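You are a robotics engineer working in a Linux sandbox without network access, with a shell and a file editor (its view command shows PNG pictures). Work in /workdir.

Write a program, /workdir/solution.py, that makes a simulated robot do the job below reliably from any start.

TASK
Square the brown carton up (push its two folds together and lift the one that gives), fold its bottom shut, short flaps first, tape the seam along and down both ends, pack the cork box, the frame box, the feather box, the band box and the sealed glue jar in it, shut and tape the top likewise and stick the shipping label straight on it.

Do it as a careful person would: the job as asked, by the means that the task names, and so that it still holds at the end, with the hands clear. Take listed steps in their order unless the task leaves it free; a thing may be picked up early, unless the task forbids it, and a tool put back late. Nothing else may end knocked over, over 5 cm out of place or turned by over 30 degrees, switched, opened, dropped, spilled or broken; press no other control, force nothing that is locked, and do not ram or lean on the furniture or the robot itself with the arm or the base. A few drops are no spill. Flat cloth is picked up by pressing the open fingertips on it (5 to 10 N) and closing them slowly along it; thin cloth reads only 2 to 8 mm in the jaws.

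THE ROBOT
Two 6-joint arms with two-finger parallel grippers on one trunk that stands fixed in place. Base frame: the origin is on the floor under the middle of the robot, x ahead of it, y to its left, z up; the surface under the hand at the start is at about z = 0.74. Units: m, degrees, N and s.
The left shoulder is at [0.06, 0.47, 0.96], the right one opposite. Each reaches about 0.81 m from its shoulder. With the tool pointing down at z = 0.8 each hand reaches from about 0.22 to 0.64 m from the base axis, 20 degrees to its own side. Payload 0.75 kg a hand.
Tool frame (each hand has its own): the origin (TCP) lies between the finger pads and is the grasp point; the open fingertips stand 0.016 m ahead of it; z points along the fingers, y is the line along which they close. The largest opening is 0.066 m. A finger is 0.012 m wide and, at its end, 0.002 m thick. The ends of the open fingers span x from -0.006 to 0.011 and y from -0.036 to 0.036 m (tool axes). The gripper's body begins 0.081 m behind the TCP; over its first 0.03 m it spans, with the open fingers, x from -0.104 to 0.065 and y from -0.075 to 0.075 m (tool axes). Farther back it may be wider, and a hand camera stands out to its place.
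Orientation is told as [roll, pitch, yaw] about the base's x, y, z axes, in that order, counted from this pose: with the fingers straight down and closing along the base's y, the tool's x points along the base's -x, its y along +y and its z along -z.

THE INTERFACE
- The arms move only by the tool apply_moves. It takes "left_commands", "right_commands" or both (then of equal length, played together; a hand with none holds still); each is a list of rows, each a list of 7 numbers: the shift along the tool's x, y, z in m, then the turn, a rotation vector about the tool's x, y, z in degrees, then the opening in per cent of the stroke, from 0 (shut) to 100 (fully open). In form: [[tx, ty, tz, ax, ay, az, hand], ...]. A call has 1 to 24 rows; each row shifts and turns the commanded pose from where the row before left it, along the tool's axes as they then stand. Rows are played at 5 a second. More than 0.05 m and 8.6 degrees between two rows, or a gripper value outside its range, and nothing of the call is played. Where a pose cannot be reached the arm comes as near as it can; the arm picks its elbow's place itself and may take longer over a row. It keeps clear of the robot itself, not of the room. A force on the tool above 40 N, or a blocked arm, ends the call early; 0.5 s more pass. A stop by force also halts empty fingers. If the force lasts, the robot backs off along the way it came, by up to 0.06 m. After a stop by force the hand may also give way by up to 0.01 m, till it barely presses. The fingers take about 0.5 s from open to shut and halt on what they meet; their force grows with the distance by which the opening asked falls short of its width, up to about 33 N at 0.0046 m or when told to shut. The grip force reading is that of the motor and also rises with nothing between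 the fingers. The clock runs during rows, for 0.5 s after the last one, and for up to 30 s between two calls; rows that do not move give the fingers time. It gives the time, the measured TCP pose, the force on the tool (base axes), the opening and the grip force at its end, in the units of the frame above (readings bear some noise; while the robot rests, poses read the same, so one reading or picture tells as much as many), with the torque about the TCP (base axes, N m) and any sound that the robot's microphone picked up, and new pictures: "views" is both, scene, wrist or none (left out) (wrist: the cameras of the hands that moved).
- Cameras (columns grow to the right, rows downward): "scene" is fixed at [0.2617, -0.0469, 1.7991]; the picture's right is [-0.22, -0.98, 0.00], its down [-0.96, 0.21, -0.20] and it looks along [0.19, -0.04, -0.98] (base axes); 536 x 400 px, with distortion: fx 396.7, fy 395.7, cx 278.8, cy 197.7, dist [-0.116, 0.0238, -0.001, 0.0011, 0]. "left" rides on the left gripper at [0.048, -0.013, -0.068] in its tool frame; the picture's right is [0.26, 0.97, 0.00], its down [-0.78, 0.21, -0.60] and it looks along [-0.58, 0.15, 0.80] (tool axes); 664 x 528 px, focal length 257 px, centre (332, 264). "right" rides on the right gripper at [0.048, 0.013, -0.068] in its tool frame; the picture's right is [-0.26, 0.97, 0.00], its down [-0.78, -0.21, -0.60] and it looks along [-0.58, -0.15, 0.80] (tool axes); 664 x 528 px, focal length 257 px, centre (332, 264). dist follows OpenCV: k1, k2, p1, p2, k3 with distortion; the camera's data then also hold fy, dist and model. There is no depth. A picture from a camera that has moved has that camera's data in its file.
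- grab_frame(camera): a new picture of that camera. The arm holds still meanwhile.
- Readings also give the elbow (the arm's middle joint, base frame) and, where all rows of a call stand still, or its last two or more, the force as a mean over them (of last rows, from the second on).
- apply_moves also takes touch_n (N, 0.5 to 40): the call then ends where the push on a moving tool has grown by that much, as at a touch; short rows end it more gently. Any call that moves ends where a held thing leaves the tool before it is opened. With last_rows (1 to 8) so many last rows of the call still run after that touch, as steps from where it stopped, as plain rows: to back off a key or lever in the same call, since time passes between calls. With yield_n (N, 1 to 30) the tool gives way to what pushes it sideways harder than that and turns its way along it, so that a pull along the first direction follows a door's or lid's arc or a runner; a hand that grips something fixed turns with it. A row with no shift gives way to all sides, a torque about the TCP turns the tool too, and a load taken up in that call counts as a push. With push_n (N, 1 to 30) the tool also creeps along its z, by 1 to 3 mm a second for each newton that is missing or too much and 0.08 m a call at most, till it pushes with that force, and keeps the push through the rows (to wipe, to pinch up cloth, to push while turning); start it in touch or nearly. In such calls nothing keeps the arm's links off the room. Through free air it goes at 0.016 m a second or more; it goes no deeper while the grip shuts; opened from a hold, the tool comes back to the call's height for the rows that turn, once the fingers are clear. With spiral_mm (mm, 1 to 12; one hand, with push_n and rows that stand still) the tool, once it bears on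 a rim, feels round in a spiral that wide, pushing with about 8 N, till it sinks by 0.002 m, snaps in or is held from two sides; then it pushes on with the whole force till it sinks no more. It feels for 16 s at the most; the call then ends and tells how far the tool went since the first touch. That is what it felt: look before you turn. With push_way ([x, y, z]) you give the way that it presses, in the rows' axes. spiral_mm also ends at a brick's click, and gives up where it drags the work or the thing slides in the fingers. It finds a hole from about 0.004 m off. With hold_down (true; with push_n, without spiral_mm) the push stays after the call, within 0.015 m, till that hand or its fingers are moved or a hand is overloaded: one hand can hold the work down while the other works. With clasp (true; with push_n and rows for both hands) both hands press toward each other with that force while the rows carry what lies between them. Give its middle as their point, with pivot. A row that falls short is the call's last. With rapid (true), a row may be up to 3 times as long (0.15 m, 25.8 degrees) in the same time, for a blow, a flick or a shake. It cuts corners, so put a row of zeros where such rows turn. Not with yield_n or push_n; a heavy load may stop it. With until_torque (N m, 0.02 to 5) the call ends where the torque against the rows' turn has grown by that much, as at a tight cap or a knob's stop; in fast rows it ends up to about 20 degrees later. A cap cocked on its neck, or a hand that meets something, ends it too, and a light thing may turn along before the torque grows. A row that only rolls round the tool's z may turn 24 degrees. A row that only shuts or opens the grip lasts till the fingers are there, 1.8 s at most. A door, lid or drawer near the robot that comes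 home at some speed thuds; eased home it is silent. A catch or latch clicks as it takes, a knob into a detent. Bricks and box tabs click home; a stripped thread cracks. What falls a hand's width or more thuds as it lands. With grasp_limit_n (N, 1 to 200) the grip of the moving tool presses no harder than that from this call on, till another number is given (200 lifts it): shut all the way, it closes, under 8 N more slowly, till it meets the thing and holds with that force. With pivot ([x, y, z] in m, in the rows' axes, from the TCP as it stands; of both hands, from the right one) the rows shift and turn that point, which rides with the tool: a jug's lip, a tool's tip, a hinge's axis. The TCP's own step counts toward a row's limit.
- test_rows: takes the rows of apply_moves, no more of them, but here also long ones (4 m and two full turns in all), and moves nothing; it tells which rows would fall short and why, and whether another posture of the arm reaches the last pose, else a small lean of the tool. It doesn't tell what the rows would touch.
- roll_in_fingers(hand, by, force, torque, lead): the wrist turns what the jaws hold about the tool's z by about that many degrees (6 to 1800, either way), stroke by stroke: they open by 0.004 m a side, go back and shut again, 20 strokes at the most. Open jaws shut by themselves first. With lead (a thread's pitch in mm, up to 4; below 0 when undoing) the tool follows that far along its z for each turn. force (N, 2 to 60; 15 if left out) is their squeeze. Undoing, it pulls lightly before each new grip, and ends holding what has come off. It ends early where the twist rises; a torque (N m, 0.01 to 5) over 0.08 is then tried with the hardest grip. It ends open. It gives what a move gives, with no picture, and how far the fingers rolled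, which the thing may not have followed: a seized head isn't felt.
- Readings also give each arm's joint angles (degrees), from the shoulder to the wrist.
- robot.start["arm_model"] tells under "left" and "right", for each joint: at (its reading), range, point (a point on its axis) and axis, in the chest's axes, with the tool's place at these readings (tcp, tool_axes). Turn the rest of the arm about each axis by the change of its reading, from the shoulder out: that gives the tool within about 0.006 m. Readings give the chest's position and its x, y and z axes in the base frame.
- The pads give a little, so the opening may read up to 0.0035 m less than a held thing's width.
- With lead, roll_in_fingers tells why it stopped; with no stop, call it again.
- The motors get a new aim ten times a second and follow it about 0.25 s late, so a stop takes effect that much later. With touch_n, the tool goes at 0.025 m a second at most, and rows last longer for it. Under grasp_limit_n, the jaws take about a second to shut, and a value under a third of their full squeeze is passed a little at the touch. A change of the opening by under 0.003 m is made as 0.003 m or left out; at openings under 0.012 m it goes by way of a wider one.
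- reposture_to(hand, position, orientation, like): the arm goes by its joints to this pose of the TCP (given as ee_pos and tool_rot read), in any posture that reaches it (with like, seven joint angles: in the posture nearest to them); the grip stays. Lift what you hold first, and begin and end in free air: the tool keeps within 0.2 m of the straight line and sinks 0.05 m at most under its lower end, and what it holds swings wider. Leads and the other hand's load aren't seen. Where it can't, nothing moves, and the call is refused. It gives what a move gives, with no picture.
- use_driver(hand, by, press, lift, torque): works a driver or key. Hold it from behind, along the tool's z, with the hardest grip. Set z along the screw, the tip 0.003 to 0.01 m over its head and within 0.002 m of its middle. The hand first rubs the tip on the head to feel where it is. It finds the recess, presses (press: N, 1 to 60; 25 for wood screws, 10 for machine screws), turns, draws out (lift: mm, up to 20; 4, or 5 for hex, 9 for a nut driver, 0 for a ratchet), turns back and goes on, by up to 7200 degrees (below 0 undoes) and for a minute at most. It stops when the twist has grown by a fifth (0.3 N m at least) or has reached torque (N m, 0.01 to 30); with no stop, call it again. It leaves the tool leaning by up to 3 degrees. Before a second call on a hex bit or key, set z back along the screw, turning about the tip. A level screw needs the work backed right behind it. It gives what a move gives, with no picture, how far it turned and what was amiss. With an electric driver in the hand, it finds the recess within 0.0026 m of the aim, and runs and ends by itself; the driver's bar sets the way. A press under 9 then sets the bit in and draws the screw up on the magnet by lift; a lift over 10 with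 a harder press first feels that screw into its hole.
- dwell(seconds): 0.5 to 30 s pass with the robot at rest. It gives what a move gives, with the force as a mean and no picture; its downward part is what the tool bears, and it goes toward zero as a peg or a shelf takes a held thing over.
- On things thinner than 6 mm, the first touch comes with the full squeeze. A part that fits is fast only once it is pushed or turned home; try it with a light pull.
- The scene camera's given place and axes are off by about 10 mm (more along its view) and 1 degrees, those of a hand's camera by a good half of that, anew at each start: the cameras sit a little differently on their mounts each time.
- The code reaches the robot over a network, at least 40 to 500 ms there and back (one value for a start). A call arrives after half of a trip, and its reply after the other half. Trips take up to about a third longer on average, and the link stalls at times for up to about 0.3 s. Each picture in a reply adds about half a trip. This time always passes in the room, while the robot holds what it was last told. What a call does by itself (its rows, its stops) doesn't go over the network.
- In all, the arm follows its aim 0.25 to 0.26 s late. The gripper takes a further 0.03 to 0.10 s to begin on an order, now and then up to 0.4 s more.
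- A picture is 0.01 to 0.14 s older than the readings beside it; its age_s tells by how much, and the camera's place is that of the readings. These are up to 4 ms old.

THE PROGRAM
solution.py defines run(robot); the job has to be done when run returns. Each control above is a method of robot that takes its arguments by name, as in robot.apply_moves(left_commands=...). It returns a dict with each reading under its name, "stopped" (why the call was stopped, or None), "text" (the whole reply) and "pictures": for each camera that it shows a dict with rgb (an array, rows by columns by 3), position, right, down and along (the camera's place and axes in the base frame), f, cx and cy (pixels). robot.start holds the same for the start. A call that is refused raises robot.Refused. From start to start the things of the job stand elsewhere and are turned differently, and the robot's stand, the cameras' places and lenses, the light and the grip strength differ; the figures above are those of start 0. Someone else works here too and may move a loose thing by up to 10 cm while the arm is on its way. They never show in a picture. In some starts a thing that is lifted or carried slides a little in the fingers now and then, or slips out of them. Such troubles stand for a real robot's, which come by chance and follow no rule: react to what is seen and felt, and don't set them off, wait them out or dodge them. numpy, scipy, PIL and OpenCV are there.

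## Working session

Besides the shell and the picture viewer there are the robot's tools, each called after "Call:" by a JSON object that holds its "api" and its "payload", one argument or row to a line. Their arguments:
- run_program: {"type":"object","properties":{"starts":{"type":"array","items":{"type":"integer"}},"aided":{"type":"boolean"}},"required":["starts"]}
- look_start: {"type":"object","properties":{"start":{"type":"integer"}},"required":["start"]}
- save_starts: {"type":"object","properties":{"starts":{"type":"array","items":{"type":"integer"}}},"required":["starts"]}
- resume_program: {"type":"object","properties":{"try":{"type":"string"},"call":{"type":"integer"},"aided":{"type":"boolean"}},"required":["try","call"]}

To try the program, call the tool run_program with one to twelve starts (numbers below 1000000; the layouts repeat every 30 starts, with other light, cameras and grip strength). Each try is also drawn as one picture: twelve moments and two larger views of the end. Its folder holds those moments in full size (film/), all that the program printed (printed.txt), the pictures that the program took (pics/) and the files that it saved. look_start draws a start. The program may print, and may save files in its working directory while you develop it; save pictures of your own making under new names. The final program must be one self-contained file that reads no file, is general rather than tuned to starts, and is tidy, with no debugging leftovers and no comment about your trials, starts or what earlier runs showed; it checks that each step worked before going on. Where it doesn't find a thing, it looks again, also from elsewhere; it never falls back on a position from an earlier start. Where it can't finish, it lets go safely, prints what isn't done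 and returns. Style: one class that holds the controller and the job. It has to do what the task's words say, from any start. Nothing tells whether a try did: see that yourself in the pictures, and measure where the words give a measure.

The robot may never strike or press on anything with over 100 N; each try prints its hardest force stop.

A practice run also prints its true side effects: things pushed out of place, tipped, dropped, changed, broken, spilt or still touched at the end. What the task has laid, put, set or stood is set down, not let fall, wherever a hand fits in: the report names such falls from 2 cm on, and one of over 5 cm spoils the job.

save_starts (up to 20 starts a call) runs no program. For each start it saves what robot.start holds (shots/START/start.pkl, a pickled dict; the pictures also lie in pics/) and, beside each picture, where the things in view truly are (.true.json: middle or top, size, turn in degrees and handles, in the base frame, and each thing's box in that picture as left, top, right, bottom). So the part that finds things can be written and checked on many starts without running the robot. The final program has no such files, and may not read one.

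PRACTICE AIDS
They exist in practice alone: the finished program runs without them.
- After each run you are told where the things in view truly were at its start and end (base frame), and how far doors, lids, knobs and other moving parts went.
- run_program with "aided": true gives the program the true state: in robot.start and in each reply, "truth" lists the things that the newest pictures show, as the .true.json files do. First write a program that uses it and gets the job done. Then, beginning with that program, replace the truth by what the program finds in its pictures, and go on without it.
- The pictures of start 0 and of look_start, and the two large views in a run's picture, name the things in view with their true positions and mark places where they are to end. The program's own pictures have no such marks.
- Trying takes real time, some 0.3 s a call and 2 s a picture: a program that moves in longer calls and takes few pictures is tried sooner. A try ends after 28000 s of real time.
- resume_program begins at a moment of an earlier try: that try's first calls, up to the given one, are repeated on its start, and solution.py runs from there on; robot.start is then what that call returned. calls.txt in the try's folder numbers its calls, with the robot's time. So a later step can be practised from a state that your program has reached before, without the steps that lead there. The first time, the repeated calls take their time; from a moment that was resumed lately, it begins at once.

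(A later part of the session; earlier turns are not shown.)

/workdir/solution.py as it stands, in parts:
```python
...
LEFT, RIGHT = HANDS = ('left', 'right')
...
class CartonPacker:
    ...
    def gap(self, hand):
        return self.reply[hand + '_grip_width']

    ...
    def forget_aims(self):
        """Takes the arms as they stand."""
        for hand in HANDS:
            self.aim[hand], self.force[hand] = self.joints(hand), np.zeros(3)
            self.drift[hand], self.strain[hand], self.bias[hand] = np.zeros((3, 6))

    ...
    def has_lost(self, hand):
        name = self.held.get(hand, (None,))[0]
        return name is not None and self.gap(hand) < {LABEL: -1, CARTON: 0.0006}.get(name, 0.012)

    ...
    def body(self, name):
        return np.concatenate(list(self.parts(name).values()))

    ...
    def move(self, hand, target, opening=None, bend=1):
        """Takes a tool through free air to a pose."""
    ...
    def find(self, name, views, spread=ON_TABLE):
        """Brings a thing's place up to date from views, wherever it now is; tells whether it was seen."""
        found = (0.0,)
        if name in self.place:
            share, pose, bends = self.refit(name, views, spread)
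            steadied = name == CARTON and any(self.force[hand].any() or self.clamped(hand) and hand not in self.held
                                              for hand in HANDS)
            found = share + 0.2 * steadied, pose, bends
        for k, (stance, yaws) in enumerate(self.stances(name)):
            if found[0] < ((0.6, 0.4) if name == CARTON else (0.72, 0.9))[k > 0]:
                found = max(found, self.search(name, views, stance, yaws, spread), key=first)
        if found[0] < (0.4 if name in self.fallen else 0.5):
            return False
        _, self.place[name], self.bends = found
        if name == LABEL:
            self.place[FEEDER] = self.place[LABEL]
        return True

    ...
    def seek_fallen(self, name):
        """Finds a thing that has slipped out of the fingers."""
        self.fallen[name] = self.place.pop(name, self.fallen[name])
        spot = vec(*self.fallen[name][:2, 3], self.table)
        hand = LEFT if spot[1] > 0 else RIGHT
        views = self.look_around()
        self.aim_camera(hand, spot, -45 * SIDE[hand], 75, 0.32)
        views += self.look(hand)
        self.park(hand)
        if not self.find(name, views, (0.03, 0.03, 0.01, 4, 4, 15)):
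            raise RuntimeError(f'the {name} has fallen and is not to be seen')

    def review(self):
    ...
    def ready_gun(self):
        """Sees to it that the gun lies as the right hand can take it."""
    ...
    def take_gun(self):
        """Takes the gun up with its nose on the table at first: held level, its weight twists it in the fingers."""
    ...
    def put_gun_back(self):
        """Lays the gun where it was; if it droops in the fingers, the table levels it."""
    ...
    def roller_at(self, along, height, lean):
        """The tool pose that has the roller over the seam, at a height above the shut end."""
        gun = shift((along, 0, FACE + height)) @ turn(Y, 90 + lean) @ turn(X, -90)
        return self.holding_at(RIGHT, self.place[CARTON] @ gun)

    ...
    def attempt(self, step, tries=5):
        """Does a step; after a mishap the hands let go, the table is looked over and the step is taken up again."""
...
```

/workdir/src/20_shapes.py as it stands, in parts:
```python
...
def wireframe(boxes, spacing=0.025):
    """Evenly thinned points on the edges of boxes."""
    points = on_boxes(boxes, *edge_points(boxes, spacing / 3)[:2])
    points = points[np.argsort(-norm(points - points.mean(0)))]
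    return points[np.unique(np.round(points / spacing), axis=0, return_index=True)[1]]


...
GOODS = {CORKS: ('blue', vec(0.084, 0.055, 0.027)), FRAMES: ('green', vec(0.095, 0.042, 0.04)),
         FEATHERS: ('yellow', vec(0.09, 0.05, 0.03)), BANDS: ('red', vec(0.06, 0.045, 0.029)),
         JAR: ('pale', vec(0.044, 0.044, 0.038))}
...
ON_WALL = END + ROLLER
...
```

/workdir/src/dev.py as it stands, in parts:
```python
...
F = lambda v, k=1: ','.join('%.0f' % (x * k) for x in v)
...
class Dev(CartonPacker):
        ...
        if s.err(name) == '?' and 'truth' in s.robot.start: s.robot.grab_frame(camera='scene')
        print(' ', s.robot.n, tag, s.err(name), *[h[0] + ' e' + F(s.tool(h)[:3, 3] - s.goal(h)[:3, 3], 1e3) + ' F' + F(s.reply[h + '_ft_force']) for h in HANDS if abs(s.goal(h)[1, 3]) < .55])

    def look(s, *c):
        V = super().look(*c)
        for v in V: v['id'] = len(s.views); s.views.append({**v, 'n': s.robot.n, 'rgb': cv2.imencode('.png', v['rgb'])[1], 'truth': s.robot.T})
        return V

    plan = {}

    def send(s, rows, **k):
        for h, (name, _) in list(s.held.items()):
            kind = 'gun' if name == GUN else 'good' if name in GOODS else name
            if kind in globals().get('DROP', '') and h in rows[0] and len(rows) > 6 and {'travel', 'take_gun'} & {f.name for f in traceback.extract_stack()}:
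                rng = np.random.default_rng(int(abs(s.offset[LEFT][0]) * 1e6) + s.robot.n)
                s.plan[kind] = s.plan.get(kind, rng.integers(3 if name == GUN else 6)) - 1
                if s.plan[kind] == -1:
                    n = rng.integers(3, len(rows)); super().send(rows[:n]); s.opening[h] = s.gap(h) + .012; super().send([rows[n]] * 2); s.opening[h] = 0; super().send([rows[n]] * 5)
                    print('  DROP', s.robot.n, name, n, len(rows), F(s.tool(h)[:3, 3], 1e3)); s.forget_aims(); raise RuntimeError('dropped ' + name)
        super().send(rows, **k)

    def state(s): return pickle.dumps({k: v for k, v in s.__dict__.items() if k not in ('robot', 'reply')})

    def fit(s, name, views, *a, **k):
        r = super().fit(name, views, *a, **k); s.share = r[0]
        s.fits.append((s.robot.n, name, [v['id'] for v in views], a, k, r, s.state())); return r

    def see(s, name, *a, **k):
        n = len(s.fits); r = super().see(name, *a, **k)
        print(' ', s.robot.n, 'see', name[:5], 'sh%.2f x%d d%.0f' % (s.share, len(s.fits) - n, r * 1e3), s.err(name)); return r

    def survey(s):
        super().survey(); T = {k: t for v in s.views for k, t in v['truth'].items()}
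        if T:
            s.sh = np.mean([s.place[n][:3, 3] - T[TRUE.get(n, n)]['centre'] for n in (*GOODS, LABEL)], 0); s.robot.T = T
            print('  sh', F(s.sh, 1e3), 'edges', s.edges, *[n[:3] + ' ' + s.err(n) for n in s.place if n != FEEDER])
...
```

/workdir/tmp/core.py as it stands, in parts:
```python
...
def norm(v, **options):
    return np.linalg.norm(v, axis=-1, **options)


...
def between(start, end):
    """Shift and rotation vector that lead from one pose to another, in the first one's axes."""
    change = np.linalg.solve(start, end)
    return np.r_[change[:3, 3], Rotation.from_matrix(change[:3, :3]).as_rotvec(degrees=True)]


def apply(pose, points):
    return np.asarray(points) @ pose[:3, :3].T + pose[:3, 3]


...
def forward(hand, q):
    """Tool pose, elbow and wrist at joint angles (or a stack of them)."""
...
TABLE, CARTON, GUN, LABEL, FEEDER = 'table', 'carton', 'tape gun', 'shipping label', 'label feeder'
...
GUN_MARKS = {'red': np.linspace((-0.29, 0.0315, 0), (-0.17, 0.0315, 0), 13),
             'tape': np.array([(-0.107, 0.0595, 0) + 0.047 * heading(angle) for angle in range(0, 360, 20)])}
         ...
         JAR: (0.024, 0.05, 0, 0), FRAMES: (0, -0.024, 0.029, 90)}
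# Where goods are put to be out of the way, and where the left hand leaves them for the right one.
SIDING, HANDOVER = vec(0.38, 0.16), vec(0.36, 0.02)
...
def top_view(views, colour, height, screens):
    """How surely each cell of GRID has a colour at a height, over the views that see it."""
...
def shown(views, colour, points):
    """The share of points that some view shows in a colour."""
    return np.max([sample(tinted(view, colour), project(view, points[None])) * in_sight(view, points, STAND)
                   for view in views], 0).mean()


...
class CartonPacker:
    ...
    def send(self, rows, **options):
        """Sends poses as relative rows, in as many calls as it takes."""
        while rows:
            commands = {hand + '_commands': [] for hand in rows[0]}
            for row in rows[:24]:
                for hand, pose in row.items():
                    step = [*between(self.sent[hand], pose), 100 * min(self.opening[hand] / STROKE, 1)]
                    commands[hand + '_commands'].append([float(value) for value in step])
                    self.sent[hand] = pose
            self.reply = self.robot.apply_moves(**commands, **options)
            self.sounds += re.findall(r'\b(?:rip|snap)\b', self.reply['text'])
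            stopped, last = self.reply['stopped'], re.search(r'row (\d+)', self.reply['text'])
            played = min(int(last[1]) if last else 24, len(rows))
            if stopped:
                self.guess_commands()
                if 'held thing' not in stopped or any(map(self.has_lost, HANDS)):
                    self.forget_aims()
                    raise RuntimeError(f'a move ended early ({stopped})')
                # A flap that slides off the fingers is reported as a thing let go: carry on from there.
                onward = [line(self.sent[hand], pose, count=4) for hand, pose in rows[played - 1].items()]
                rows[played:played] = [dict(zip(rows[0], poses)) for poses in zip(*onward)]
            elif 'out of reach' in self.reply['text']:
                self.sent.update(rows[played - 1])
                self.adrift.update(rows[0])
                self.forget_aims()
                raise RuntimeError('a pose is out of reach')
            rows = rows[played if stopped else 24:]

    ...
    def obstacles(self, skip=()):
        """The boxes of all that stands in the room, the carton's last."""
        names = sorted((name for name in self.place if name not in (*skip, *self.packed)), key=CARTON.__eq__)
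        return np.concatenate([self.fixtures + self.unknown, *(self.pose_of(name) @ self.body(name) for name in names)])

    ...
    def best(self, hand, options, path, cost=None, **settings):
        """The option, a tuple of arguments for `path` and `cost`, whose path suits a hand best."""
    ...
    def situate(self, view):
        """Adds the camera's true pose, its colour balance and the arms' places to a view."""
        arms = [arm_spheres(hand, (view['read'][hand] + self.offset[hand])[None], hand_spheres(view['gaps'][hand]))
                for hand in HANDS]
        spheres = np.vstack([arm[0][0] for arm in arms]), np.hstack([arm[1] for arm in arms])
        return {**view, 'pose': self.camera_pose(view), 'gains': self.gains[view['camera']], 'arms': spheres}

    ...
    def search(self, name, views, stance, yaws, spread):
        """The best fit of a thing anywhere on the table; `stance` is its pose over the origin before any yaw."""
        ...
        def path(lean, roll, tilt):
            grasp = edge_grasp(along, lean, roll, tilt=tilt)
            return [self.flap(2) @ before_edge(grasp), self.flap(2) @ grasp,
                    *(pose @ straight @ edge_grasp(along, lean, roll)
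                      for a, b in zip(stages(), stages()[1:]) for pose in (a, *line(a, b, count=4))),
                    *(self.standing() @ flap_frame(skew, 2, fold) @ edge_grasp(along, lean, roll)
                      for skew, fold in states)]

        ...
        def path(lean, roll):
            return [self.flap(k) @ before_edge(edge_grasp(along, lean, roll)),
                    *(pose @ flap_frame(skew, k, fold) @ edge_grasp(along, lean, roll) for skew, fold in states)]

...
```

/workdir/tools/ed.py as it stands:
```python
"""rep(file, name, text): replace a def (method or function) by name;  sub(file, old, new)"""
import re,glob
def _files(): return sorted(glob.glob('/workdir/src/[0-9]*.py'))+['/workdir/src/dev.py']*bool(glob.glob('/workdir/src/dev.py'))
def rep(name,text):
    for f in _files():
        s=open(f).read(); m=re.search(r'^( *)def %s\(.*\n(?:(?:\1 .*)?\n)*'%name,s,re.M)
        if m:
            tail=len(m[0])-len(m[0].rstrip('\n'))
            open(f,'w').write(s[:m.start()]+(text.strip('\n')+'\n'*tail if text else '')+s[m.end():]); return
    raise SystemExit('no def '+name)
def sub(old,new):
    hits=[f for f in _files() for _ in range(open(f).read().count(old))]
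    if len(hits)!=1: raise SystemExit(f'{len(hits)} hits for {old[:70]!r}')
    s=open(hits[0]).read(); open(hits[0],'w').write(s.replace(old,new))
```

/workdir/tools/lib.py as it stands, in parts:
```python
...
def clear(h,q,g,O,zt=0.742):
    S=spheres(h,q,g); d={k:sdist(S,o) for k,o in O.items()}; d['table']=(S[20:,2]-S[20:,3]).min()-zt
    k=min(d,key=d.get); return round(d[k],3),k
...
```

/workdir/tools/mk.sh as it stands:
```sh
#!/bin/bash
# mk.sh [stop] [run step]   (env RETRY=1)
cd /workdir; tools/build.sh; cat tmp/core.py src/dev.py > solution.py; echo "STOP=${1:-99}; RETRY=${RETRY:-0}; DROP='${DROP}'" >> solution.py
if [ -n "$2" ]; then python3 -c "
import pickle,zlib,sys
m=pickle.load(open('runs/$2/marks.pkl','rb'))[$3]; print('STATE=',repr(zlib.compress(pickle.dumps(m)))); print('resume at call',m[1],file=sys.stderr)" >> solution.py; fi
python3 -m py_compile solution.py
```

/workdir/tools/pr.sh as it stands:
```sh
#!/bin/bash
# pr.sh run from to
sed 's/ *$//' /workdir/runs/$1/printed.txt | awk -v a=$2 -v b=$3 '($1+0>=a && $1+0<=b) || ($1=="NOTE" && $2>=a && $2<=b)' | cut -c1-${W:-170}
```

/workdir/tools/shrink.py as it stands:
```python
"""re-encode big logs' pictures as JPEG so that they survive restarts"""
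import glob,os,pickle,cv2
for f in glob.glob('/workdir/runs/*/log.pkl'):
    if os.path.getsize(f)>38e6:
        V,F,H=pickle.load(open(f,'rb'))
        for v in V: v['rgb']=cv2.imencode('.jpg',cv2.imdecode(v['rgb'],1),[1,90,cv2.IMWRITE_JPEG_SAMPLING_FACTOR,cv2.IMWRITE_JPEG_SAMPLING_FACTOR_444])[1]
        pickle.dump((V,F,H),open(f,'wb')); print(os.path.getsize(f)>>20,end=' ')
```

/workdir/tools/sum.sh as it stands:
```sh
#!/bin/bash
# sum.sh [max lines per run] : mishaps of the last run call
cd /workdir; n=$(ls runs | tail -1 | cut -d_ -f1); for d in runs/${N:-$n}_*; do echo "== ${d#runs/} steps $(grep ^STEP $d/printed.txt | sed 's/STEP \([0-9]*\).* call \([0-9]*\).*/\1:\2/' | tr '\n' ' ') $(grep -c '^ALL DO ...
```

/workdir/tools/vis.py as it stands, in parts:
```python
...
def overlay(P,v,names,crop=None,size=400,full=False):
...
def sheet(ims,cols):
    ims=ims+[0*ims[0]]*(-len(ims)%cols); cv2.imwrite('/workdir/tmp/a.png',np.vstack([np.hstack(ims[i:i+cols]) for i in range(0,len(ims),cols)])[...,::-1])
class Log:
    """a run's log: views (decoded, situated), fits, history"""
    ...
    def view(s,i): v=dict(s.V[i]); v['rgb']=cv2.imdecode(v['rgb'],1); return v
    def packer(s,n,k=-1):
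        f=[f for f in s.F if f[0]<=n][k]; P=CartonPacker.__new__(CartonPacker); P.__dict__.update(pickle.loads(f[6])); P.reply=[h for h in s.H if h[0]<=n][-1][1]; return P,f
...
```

```bash
cd /workdir; python3 tools/shrink.py; N=125 tools/sum.sh 6 130; grep DROP runs/125*/printed.txt | cut -c1-90; python3 - <<'E'
import cv2,glob,numpy as np
ims=[]
for d in sorted(glob.glob('runs/125_*')):
    f=sorted(glob.glob(d+'/film/*.png'))[-1]; im=cv2.resize(cv2.imread(f),(375,280),interpolation=cv2.INTER_AREA); cv2.putText(im,d[-3:],(3,14),0,.5,(0,255,255),1); ims.append(im)
cv2.imwrite('tmp/a.png',np.vstack([np.hstack(ims[:4]),np.hstack(ims[4:])]))
E
```

```text
8 10 8 10 9 15 18 7 == 125_start311 steps 0:0 1:60 2:106 3:142 4:186  FAILED
Mishap: dropped tape gun.
  259 MISHAP seal:2155 put_gun_back:2008 move:918 travel:907 at 398,-128,870/144 nz-90 err -2,1,-1/-0.1 sq 88(89) bb90 fb90 rb91 r
== 125_start317 steps 0:0 1:60 2:107 3:143 4:187  FAILED
Mishap: dropped tape gun.
  260 MISHAP seal:2155 put_gun_back:2008 move:918 travel:907 at 391,-136,865/143 nz-90 err -1,-1,-1/1.6 sq 88(90) rb91 fb90 bb90 l
== 125_start330 steps 0:0 1:60 2:142 3:176 4:220  FAILED
Mishap: dropped tape gun.
  253 MISHAP seal:2153 lay_tape:2108 tape_far_end:2048 move:918 travel:907 at 394,-132,868/140 nz-90 err -4,2,0/-0.9 sq 89(92) rb9
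Mishap: the right hand has no room to work.
  279 MISHAP seal:2143 ready_gun:1981 fetch_gun:1957 best:850 ?
Mishap: the right hand has no room to work.
  301 MISHAP seal:2143 ready_gun:1981 fetch_gun:1957 best:850 ?
== 125_start331 steps 0:0 1:60 2:225 3:260 4:299  FAILED
Mishap: dropped tape gun.
  335 MISHAP seal:2153 lay_tape:2108 tape_far_end:2048 move:918 travel:907 at 400,-131,870/142 nz-90 err -1,1,-1/-0.3 sq 89(91) rb
Mishap: the right hand has no room to work.
  361 MISHAP seal:2143 ready_gun:1981 fetch_gun:1957 best:850 ?
Mishap: the right hand has no room to work.
  383 MISHAP seal:2143 ready_gun:1981 fetch_gun:1957 best:850 ?
== 125_start332 steps 0:0 1:60 2:162 3:196 4:236  FAILED
Mishap: dropped tape gun.
  266 MISHAP seal:2152 take_gun:2003 at 399,-131,867/141 nz-90 err -0,2,-0/-0.2 sq 88(90) rb91 bb90 fb90 lb92 l e0,0,0 F3,-8,23
== 125_start333 steps 0:0 1:60 2:161 3:196 4:239  FAILED
Mishap: dropped tape gun.
  272 MISHAP seal:2153 lay_tape:2108 tape_far_end:2048 move:918 travel:907 at 389,-131,867/143 nz-90 err 2,-2,0/0.3 sq 88(90) rb92
Mishap: the tape gun is not to be seen.
  346 MISHAP seal:2143 ready_gun:1981 fetch_gun:1961 pick:1247 see:2595 see:1185 ?
Mishap: the tape gun is not to be seen.
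  387 MISHAP seal:2143 ready_gun:1981 fetch_gun:1961 pick:1251 see:2595 see:1185 ?
== 125_start334 steps 0:0 1:60 2:127 3:162 4:206  FAILED
Mishap: dropped tape gun.
  279 MISHAP seal:2155 put_gun_back:2008 move:918 travel:907 at 395,-127,865/142 nz-90 err -4,-3,0/-1.0 sq 90(93) rb95 bb90 fb91 r
Mishap: the tape gun has fallen and is not to be seen.
  303 MISHAP take_stock:2473 seek_fallen:1198 ?
Mishap: the tape gun has fallen and is not to be seen.
  324 MISHAP take_stock:2473 seek_fallen:1198 ?
== 125_start335 steps 0:0 1:60 2:120 3:156 4:200  FAILED
Mishap: dropped tape gun.
  273 MISHAP seal:2155 put_gun_back:2008 move:918 travel:907 at 405,-126,867/141 nz-90 err -4,-12,0/-3.1 sq 88(88) lb94 bb90 fb90 
runs/125_start311/printed.txt:  DROP 259 tape gun 48 62 478,-363,972
runs/125_start317/printed.txt:  DROP 260 tape gun 14 54 294,-9,1185
runs/125_start330/printed.txt:  DROP 253 tape gun 29 39 530,-288,1250
runs/125_start331/printed.txt:  DROP 335 tape gun 32 36 557,-251,1136
runs/125_start332/printed.txt:  DROP 266 tape gun 11 23 500,-568,834
runs/125_start333/printed.txt:  DROP 272 tape gun 33 37 555,-251,1134
runs/125_start334/printed.txt:  DROP 279 tape gun 5 49 158,49,1235
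runs/125_start335/printed.txt:  DROP 273 tape gun 29 61 419,-232,1123
```

View /workdir/tmp/a.png

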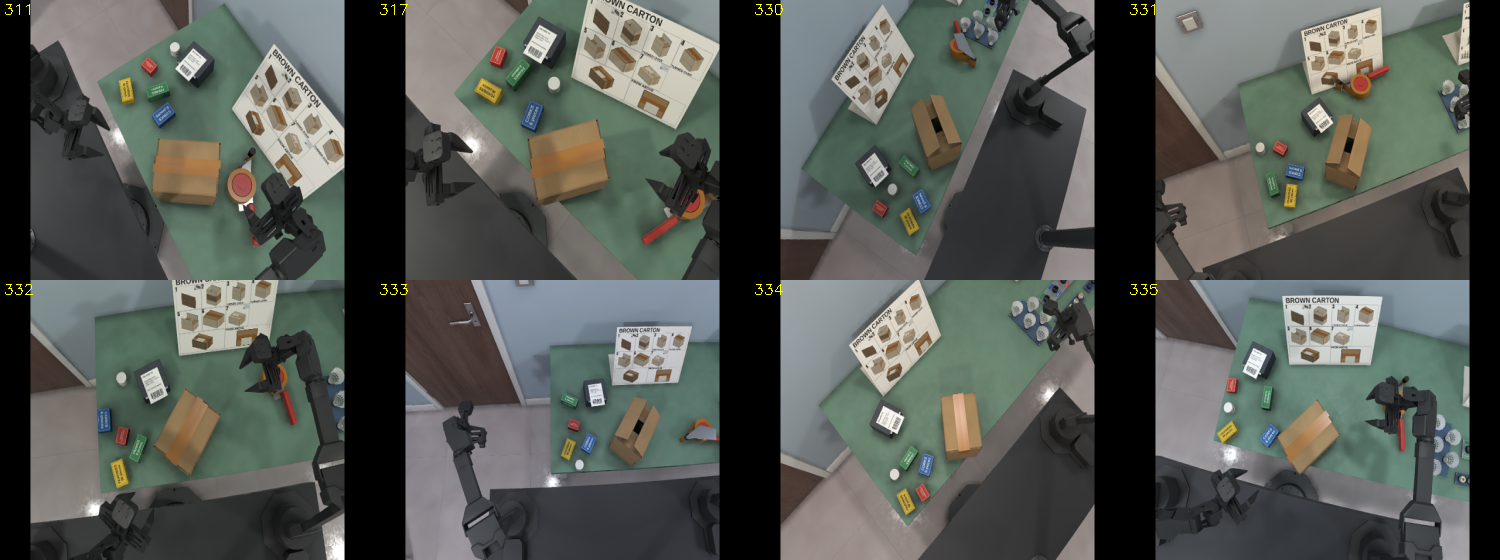

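```bash
cd /workdir && python3 - <<'E' 2>&1 | tail -30
import sys; sys.path.insert(0,'tools')
from vis import *
for f in sorted(glob.glob('runs/*/printed.txt')):
    t=open(f).read()
    if not re.search(r'Mishap.*held thing',t) or not os.path.exists(f.replace('printed.txt','log.pkl')): continue
    try: L=Log(f.split('/')[1])
    except Exception: continue
    for n,r,aim,st in L.H:
        if r.get('stopped') and 'held thing' in r['stopped']:
            h='left' if 'left hand' in r['stopped'] else 'right'
            print(f.split('/')[1],n,h,np.round(r[h+'_ee_pos'],2),r['time_s'],r['stopped'][:22],[x for x in st if x not in('call','send','play')][-4:])
E
```

```text
100_start24 200 left [ 0.3  -0.12  0.91] 549.8 stopped in row 3 (left ['attempt', 'fold_short_flaps', 'fold_short_flap', 'go']
100_start24 202 left [ 0.3  -0.11  0.91] 552.9 stopped in row 3 (left ['attempt', 'fold_short_flaps', 'fold_short_flap', 'go']
100_start24 222 right [ 0.5  -0.16  0.9 ] 600.3 stopped in row 3 (righ ['attempt', 'fold_short_flaps', 'fold_short_flap', 'go']
100_start24 224 right [ 0.5  -0.17  0.9 ] 603.5 stopped in row 3 (righ ['attempt', 'fold_short_flaps', 'fold_short_flap', 'go']
100_start24 247 left [ 0.29 -0.11  0.9 ] 661.1 stopped in row 3 (left ['attempt', 'fold_short_flaps', 'fold_short_flap', 'go']
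100_start24 608 left [ 0.3  -0.12  0.84] 1499.9 stopped in row 3 (left ['attempt', 'fold_short_flaps', 'fold_short_flap', 'go']
100_start24 629 right [ 0.49 -0.16  0.83] 1549.3 stopped in row 3 (righ ['attempt', 'fold_short_flaps', 'fold_short_flap', 'go']
100_start24 708 right [ 0.43 -0.64  0.8 ] 1742.5 stopped in row 7 (righ ['seal', 'put_gun_back', 'lower', 'go']
112_start44 255 left [ 0.3  -0.11  0.9 ] 746.2 stopped in row 3 (left ['attempt', 'fold_short_flaps', 'fold_short_flap', 'go']
112_start44 257 left [ 0.3  -0.11  0.9 ] 749.6 stopped in row 3 (left ['attempt', 'fold_short_flaps', 'fold_short_flap', 'go']
112_start44 277 right [ 0.49 -0.16  0.9 ] 803.0 stopped in row 3 (righ ['attempt', 'fold_short_flaps', 'fold_short_flap', 'go']
112_start44 279 right [ 0.5  -0.17  0.9 ] 806.5 stopped in row 3 (righ ['attempt', 'fold_short_flaps', 'fold_short_flap', 'go']
112_start44 608 right [0.37 0.06 0.94] 1667.2 stopped in row 6 (righ ['pack', 'stow', 'move', 'travel']
112_start44 733 left [ 0.3  -0.11  0.83] 2010.5 stopped in row 3 (left ['attempt', 'fold_short_flaps', 'fold_short_flap', 'go']
112_start71 155 left [ 0.3  -0.11  0.9 ] 433.0 stopped in row 3 (left ['attempt', 'fold_short_flaps', 'fold_short_flap', 'go']
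112_start71 157 left [ 0.3  -0.11  0.9 ] 436.2 stopped in row 3 (left ['attempt', 'fold_short_flaps', 'fold_short_flap', 'go']
112_start71 177 right [ 0.5  -0.16  0.9 ] 484.7 stopped in row 3 (righ ['attempt', 'fold_short_flaps', 'fold_short_flap', 'go']
112_start71 179 right [ 0.5  -0.16  0.9 ] 487.8 stopped in row 3 (righ ['attempt', 'fold_short_flaps', 'fold_short_flap', 'go']
112_start71 517 right [0.34 0.03 0.84] 1281.7 stopped in row 8 (righ ['pack', 'pick', 'go_by', 'go']
112_start71 642 left [ 0.3  -0.11  0.83] 1588.8 stopped in row 3 (left ['attempt', 'fold_short_flaps', 'fold_short_flap', 'go']
112_start71 644 left [ 0.29 -0.1   0.83] 1591.9 stopped in row 3 (left ['attempt', 'fold_short_flaps', 'fold_short_flap', 'go']
112_start71 664 right [ 0.48 -0.16  0.83] 1640.2 stopped in row 3 (righ ['attempt', 'fold_short_flaps', 'fold_short_flap', 'go']
120_start233 197 left [ 0.3  -0.11  0.91] 544.3 stopped in row 3 (left ['attempt', 'fold_short_flaps', 'fold_short_flap', 'go']
120_start233 199 left [ 0.29 -0.11  0.9 ] 548.1 stopped in row 3 (left ['attempt', 'fold_short_flaps', 'fold_short_flap', 'go']
120_start233 219 right [ 0.49 -0.17  0.91] 598.5 stopped in row 3 (righ ['attempt', 'fold_short_flaps', 'fold_short_flap', 'go']
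120_start233 221 right [ 0.49 -0.18  0.9 ] 601.9 stopped in row 3 (righ ['attempt', 'fold_short_flaps', 'fold_short_flap', 'go']
120_start233 627 left [ 0.29 -0.12  0.83] 1601.1 stopped in row 3 (left ['attempt', 'fold_short_flaps', 'fold_short_flap', 'go']
120_start233 629 left [ 0.29 -0.11  0.83] 1604.4 stopped in row 3 (left ['attempt', 'fold_short_flaps', 'fold_short_flap', 'go']
120_start233 649 right [ 0.48 -0.16  0.83] 1655.3 stopped in row 3 (righ ['attempt', 'fold_short_flaps', 'fold_short_flap', 'go']
120_start233 728 right [ 0.5  -0.61  0.98] 1863.8 stopped in row 6 (righ ['seal', 'put_gun_back', 'move', 'travel']
```

```bash
cd /workdir && tools/pr.sh 125_start333 272 350; python3 - <<'E' 2>&1 | tail -30
import sys; sys.path.insert(0,'tools')
from vis import *
ims=[]
for run,lo,hi in (('125_start333',272,350),('125_start330',253,280)):
  L=Log(run); best={}
  for i,f in enumerate(L.F):
    if f[1]==GUN and lo<f[0]<hi and f[5][0]>best.get(f[0],(0,))[0]: best[f[0]]=(f[5][0],f)
  for n,(s,f) in best.items():
    P,_=L.packer(n); P.held={}; P.place[GUN]=f[5][1]; V=[L.view(i) for i in f[2]]
    print(n,'%.2f'%s,len(V),f[5][1][:3,3],f[5][1][2,:3],['%.2f'%shown(V,c,apply(f[5][1],p)) for c,p in GUN_MARKS.items()])
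    ims+=[overlay(P,V[0 if len(V)<3 and V[0]['camera']!='scene' else -1],[GUN],True,300)]
sheet(ims[:10],5)
E
```

```text
  272 MISHAP seal:2153 lay_tape:2108 tape_far_end:2048 move:918 travel:907 play:696 send:2585 at 389,-131,867/143 nz-90 err 2,-2,0/0.3 sq 88(90) rb92 bb90 fb90 lb93 l e0,
  313 see tape  sh0.07 x14 dinf err 13,3,-12/5 tilt176
  329 see tape  sh0.07 x14 dinf err 15,2,-12/6 tilt175
  346 MISHAP seal:2143 ready_gun:1981 fetch_gun:1961 pick:1247 see:2595 see:1185 ?
296 0.62 8 [ 0.466 -0.385  0.76 ] [ 0.046  0.056 -0.997] ['0.65', '0.43']
297 0.59 1 [ 0.455 -0.394  0.76 ] [ 0.046  0.056 -0.997] ['0.64', '0.37']
299 0.33 2 [ 0.451 -0.389  0.76 ] [ 0.046  0.056 -0.997] ['1.00', '0.55']
313 0.55 7 [ 0.45  -0.403  0.76 ] [ 0.046  0.056 -0.997] ['1.00', '0.43']
315 0.26 2 [ 0.426 -0.414  0.76 ] [ 0.046  0.056 -0.997] ['0.23', '0.49']
329 0.47 7 [ 0.439 -0.415  0.76 ] [ 0.046  0.056 -0.997] ['1.00', '0.48']
331 0.15 2 [ 0.425 -0.428  0.76 ] [ 0.046  0.056 -0.997] ['0.01', '0.49']
345 0.38 7 [ 0.433 -0.414  0.76 ] [ 0.046  0.056 -0.997] ['1.00', '0.41']
277 0.49 8 [ 0.425 -0.545  0.756] [-0.019  0.04  -0.999] ['0.95', '0.49']
278 0.63 1 [ 0.419 -0.548  0.756] [-0.019  0.04  -0.999] ['0.69', '0.50']
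```

View /workdir/tmp/a.png

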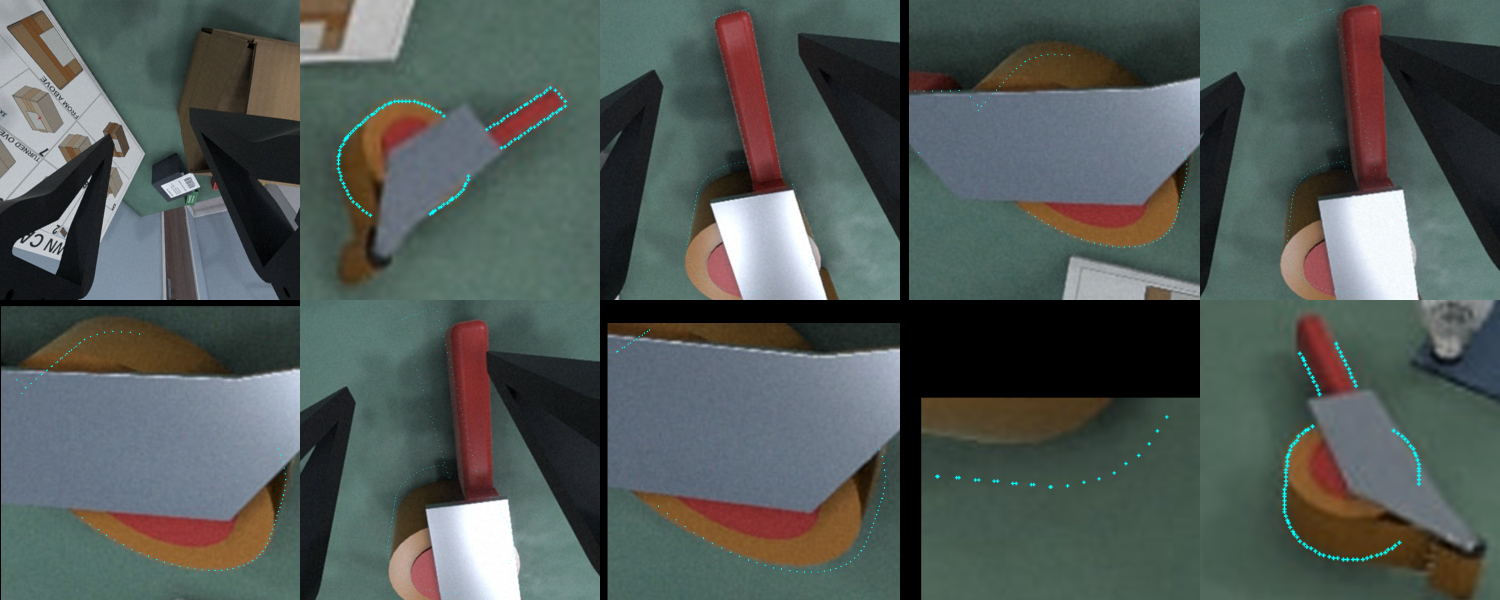

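```bash
cd /workdir && python3 - <<'E' 2>&1 | tail -30
import sys; sys.path.insert(0,'tools')
from vis import *
for run,lo in (('125_start333',272),('125_start330',253)):
  L=Log(run); last=0; T={h[0]:h[1].get('time_s') for h in L.H}
  for v in L.V:
    t=v['truth'].get('red tape gun')
    if t and v['n']>max(lo,last+12): last=v['n']; print(v['n'],T[v['n']],t['centre'],t['yaw'],t['tilt'])
E
grep -n "^ON_TABLE\|^LYING\|^STANDING\|^HANGING\|^STEADY\|ON_TABLE, " src/20_shapes.py; grep -n "fallen" src/*.py | cut -c1-150
```

```text
279 None [0.581, -0.473, 0.767] 121.0 176
292 826.9 [0.574, -0.482, 0.767] 120.0 176
306 888.5 [0.559, -0.498, 0.767] 117.0 176
322 945.0 [0.546, -0.511, 0.767] 114.0 176
338 1001.7 [0.53, -0.524, 0.767] 112.0 175
351 1034.0 [0.523, -0.531, 0.767] 110.0 176
365 1076.1 [0.512, -0.54, 0.767] 109.0 176
379 1131.1 [0.496, -0.551, 0.767] 106.0 175
392 1162.4 [0.487, -0.557, 0.767] 105.0 175
406 1204.6 [0.475, -0.564, 0.768] 103.0 174
424 1262.3 [0.459, -0.574, 0.767] 100.0 175
441 1322.6 [0.444, -0.579, 0.767] 95.0 175
455 1365.9 [0.435, -0.581, 0.767] 91.0 176
469 1413.7 [0.422, -0.582, 0.768] 85.0 174
485 1461.0 [0.41, -0.584, 0.767] 82.0 176
501 1516.2 [0.391, -0.585, 0.768] 79.0 174
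260 None [0.562, -0.577, 0.767] 140.0 176
278 None [0.552, -0.596, 0.767] 137.0 175
298 758.2 [0.546, -0.61, 0.767] 135.0 175
311 797.8 [0.542, -0.62, 0.767] 133.0 176
326 None [0.534, -0.634, 0.767] 131.0 176
342 884.5 [0.526, -0.647, 0.767] 130.0 176
210:ON_TABLE = (0.03, 0.03, 0, 0, 0, 15)
211:LYING = (0.03, 0.03, 0.01, 0, 0, 15, 15, *[3] * 8)
212:STANDING = (0.03, 0.03, 0.001, 0, 0, 10, 3, 8, 3, 8, 3, *[1.5] * 4)
214:HANGING = (0.02, 0.02, 0.01, 4, 4, 8, 15, *[3] * 8)
215:STEADY = (0.003, 0.003, 0.002, 0.5, 0.5, 1, 1)
src/20_shapes.py:141:# Where a fallen gun is laid to be taken anew.
src/40_motion.py:31:        self.fallen = {}
src/50_vision.py:163:            strayed = norm((pose - {**self.fallen, **self.place}.get(name, pose))[:2, 3])
src/50_vision.py:187:        lost = name in self.fallen and name not in self.place
src/50_vision.py:213:        if found[0] < (0.4 if name in self.fallen else 0.5):
src/50_vision.py:241:    def seek_fallen(self, name):
src/50_vision.py:243:        self.fallen[name] = self.place.pop(name, self.fallen[name])
src/50_vision.py:244:        spot = vec(*self.fallen[name][:2, 3], self.table)
src/50_vision.py:251:            raise RuntimeError(f'the {name} has fallen and is not to be seen')
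src/60_goods.py:142:        """Tips a box that has fallen on its long edge over; from any other side the fingers can turn it."""
src/60_goods.py:160:            self.seek_fallen(name)
src/74_shut.py:172:        """Lifts a fallen gun lightly by the end of its handle, so that it hangs, and lays it down right side up."""
src/74_shut.py:206:            if GUN not in self.fallen or self.margins(RIGHT, grasps, (GUN, TABLE)).max() > 3:
src/74_shut.py:225:        self.fallen.pop(GUN, None)
src/90_run.py:17:                self.fallen[name] = self.tool(hand)
src/90_run.py:60:        for name in self.fallen.keys() - self.packed:
src/90_run.py:61:            self.seek_fallen(name)
```

```bash
cd /workdir && sed -n 205,220p src/20_shapes.py && cat > tmp/e1.py <<'E'
import sys; sys.path.insert(0,'tools')
from ed import *
sub('''LYING = (0.03''','''ASKEW = (0.03, 0.03, 0.01, 4, 4, 15)
LYING = (0.03''')
sub('''        if not self.find(name, views, (0.03, 0.03, 0.01, 4, 4, 15)):
            raise RuntimeError(f'the {name} has fallen and is not to be seen')
''','''        if not self.find(name, views, ASKEW):
            if name != GUN:
                raise RuntimeError(f'the {name} has fallen and is not to be seen')
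            self.place[GUN] = self.gun_rest  # The job can go on till the gun is needed again.
''')
sub('''        found = (0.0,)
        if name in self.place:
''','''        found, spread = (0.0,), ASKEW if name == GUN and GUN in self.fallen else spread
        if name in self.place:
''')
s=open('src/dev.py').read(); a=s.index('    plan = {}'); b=s.index('    def state(s):')
s=s[:a]+'''    plan = {}

    def send(s, rows, **k):
        for h, (name, g) in list(s.held.items()):
            kind = 'gun' if name == GUN else 'good' if name in GOODS else name
            st = {f.name for f in traceback.extract_stack()}
            if kind in globals().get('DROP', '') and h in rows[0] and len(rows) > 4 and 'fetch_gun' not in st:
                low = [i for i, r in enumerate(rows) if .012 < apply(r[h] @ g, wireframe(s.body(name)))[:, 2].min() - s.table < .16 and i]
                if not low: continue
                rng = np.random.default_rng(int(abs(s.offset[LEFT][0]) * 1e6) + s.robot.n)
                s.plan[kind] = s.plan.get(kind, rng.integers(4 if name == GUN else 14)) - 1
                if s.plan[kind] == -1:
                    n = rng.choice(low); print('  DROP', s.robot.n, name, n, len(rows), F(rows[n][h][:3, 3], 1e3))
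                    super().send(rows[:n]); s.opening[h] = s.gap(h) + .005; super().send((rows[n:] + rows[-1:] * 3)[:3] + [rows[min(n + 2, len(rows) - 1)]] * 2); s.opening[h] = 0
                    super().send(rows[n + 3:n + 5] + [rows[min(n + 4, len(rows) - 1)]] * 3)
                    if s.has_lost(h): s.forget_aims(); raise RuntimeError('dropped ' + name)
                    rows = rows[n + 5:]
        super().send(rows, **k)

'''+s[b:]
open('src/dev.py','w').write(s)
E
python3 tmp/e1.py; cat > exp/main_gun.py <<'E'

def main(P):
    def cycle():
        P.ready_gun(); P.take_gun(); P.move(RIGHT, P.roller_at(-ON_WALL - 0.025, 0.08, -5)); P.move(RIGHT, P.roller_at(ON_WALL + .03, 0.1, 20)); P.put_gun_back()
    for i in range(6):
        print('CYCLE', i, P.robot.n); Dev.plan.clear(); P.attempt(cycle)
    print('ALL DONE')
E
DROP=gun RETRY=1 tools/mk.sh 5 125_start311 4; cat exp/main_gun.py >> solution.py
```

```text
CELL = 0.005
GRID = np.stack(np.meshgrid(np.arange(0.15, 0.85, CELL), np.arange(-0.8, 0.55, CELL), 0, indexing='ij'), -1)[:, :, 0]
CORNERS = np.array(list(itertools.product((-1, 1), repeat=3)))
# How far a thing may be from where it is thought to be: shift, turn, then the carton's bends.
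ON_TABLE = (0.03, 0.03, 0, 0, 0, 15)
LYING = (0.03, 0.03, 0.01, 0, 0, 15, 15, *[3] * 8)
STANDING = (0.03, 0.03, 0.001, 0, 0, 10, 3, 8, 3, 8, 3, *[1.5] * 4)
INSIDE = (0.01, 0.01, 0.003, 3, 5, 10)
HANGING = (0.02, 0.02, 0.01, 4, 4, 8, 15, *[3] * 8)
STEADY = (0.003, 0.003, 0.002, 0.5, 0.5, 1, 1)


def first(items):
    return items[0]
resume at call 186
```

Call:
{"api": "resume_program", "payload": {
  "try": "125_start311",
  "call": 186,
  "aided": true
}}

```text
start 311: the program ran to its end; ended at 917 s after 131 calls; force stops 0; side effects: none; picture: runs/126_start311/film.png
truly, at the start (base frame, m): brown carton middle [0.418, -0.068, 0.742], turned -90.0 degrees; cork box middle [0.434, 0.119, 0.753], turned -174.0 degrees; brown carton inside top [0.373, -0.068, 0.818], turned -90.0 degrees; frame box middle [0.458, 0.207, 0.76], turned 165.0 degrees; feather box middle [0.346, 0.287, 0.755], turned -107.0 degrees; band box middle [0.479, 0.324, 0.754], turned -73.0 degrees; sealed glue jar middle [0.613, 0.325, 0.759], turned 22.0 degrees; shipping label middle [0.621, 0.2, 0.815], turned -74.0 degrees; brown carton left bottom flap middle [0.333, -0.038, 0.748], turned to 0.0 degrees (shut 90.0, open 0.0); brown carton front bottom flap middle [0.329, -0.068, 0.742], turned to 0.0 degrees (shut 90.0, open 0.0); brown carton left wall middle [0.418, -0.038, 0.748], turned to 2.0 degrees (shut 90.0, open 0.0); brown carton back bottom flap middle [0.329, -0.218, 0.751], turned to 0.0 degrees (shut 90.0, open 0.0); brown carton back wall middle [0.418, -0.218, 0.751], turned to 178.0 degrees (shut 90.0, open 0.0); label feeder middle [0.646, 0.207, 0.777], turned -74.0 degrees; brown carton left top flap middle [0.503, -0.038,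 0.748], turned to 0.0 degrees (shut 90.0, open 0.0); brown carton front top flap middle [0.507, -0.068, 0.742], turned to 0.0 degrees (shut 90.0, open 0.0)
truly, at the end (base frame, m): brown carton middle [0.44, -0.075, 0.866], turned 143.0 degrees; cork box middle [0.434, 0.119, 0.753], turned -174.0 degrees; brown carton inside top [0.394, -0.137, 0.911], turned 143.0 degrees; frame box middle [0.458, 0.207, 0.76], turned 165.0 degrees; feather box middle [0.346, 0.287, 0.755], turned -107.0 degrees; band box middle [0.479, 0.324, 0.754], turned -73.0 degrees; sealed glue jar middle [0.613, 0.325, 0.759], turned 22.0 degrees; shipping label middle [0.621, 0.2, 0.815], turned -74.0 degrees; glued skirt middle [0.355, -0.658, 0.781], turned 90.0 degrees; glued skirt middle [0.445, -0.658, 0.781], turned 90.0 degrees; glued skirt middle [0.4, -0.742, 0.781], turned 90.0 degrees; glued skirt middle [0.49, -0.742, 0.781], turned 90.0 degrees; glued skirt middle [0.535, -0.658, 0.781], turned 90.0 degrees; red tape gun middle [0.471, -0.5, 0.769], turned 48.0 degrees; blank cork middle [0.335, -0.834, 0.757], turned -90.0 degrees; blank cork middle [0.335, -0.882, 0.757], turned -90.0 degrees
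truly, parts that move: brown carton left bottom flap turns from 90 (shut) to 0 (open) degrees: 0 at the start, 0 to 154.5 on the way, 93.1 at the end; brown carton front bottom flap turns from 90 (shut) to 0 (open) degrees: 0 at the start, -28.1 to 0.9 on the way, -12.7 at the end; brown carton left wall turns from 90 (shut) to 0 (open) degrees: 2 at the start, 2 to 135 on the way, 89.4 at the end; brown carton back bottom flap turns from 90 (shut) to 0 (open) degrees: 0 at the start, -26.8 to 1.8 on the way, -11.1 at the end; brown carton back wall turns from 90 (shut) to 0 (open) degrees: 178 at the start, 45 to 178 on the way, 90.6 at the end; brown carton left top flap turns from 90 (shut) to 0 (open) degrees: 0 at the start, 0 to 0 on the way, 0 at the end; brown carton front top flap turns from 90 (shut) to 0 (open) degrees: 0 at the start, 0 to 2.8 on the way, 1.5 at the end; brown carton back top flap turns from 90 (shut) to 0 (open) degrees: 0 at the start, 0 to 0.8 on the way, 0.8 at the end
```

```bash
cd /workdir; sed 's/ *$//' runs/126*/printed.txt | grep -vE "see carto|^$" | sed 's/ at [0-9].*//; s/ play:.*//; s/  *[lr] e-*[0-9].*//' | cut -c1-130 | head -90
```

```text
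CYCLE 0 186
  190 see tape  sh0.20 x8 d8 err 3,1,-0/-0
  193 see tape  sh0.27 x7 d1 err 3,0,-0/-1
  DROP 196 tape gun 5 25 451,-439,806
  NOTE 200 stopped in row 13 (right hand): the held thing left the tool; the commanded pose is now the measured one
Mishap: a move ended early (stopped in row 13 (right hand): the held thing left the tool; the commanded pose is now the measured o
  200 MISHAP cycle:2633 take_gun:2006
Mishap: the right hand has no room to work.
  231 MISHAP cycle:2633 ready_gun:1984 fetch_gun:1960 best:851
Mishap: the right hand has no room to work.
  259 MISHAP cycle:2633 ready_gun:1984 fetch_gun:1960 best:851
Mishap: the right hand has no room to work.
  286 MISHAP cycle:2633 ready_gun:1984 fetch_gun:1960 best:851
Mishap: the right hand has no room to work.
  314 MISHAP cycle:2633 ready_gun:1984 fetch_gun:1960 best:851
ERR 317 RuntimeError('the right hand has no room to work') ['main:2635', 'attempt:2488', 'cycle:2633', 'ready_gun:1984', 'fetch_gu
END 10:54:01 cpu 103 pics 55 MB 170 gripN 33.2
```

```bash
cd /workdir && cat > exp/edge.py <<'E'
import sys; sys.path.insert(0,'tools')
from vis import *
ims=[]
for r in sorted(glob.glob('runs/125*/log.pkl')):
    L=Log(r.split('/')[1])
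    vs=[v for v in L.V if v['camera']=='right' and v['n']>70]
    P,_=L.packer(70)
    v=min(vs,key=lambda v: norm(between(forward(RIGHT,v['read'][RIGHT]+P.offset[RIGHT])[0],P.parking[RIGHT])*[1,1,1,.01,.01,.01]))
    P,_=L.packer(v['n']+22)
    V=[L.view(v['id']), P.situate(L.view(0))]
    P.fixtures=P.fixtures[:-1]
    g=top_view(V,'table',P.table,P.obstacles())
    sk=[t['centre'][1] for w in L.V for k,t in w['truth'].items() if 'skirt' in k]
    print(r[9:17],sk and max(sk))
    ims.append(cv2.resize(np.uint8(np.dstack([g]*3)*255)[::-1,150::-1],(360,330),interpolation=0))
sheet(ims,4)
E
python3 exp/edge.py
```

```text
start311 -0.658
start317 -0.708
start330 -0.758
start331 -0.758
start332 -0.808
start333 -0.758
start334 -0.758
start335 -0.708
```

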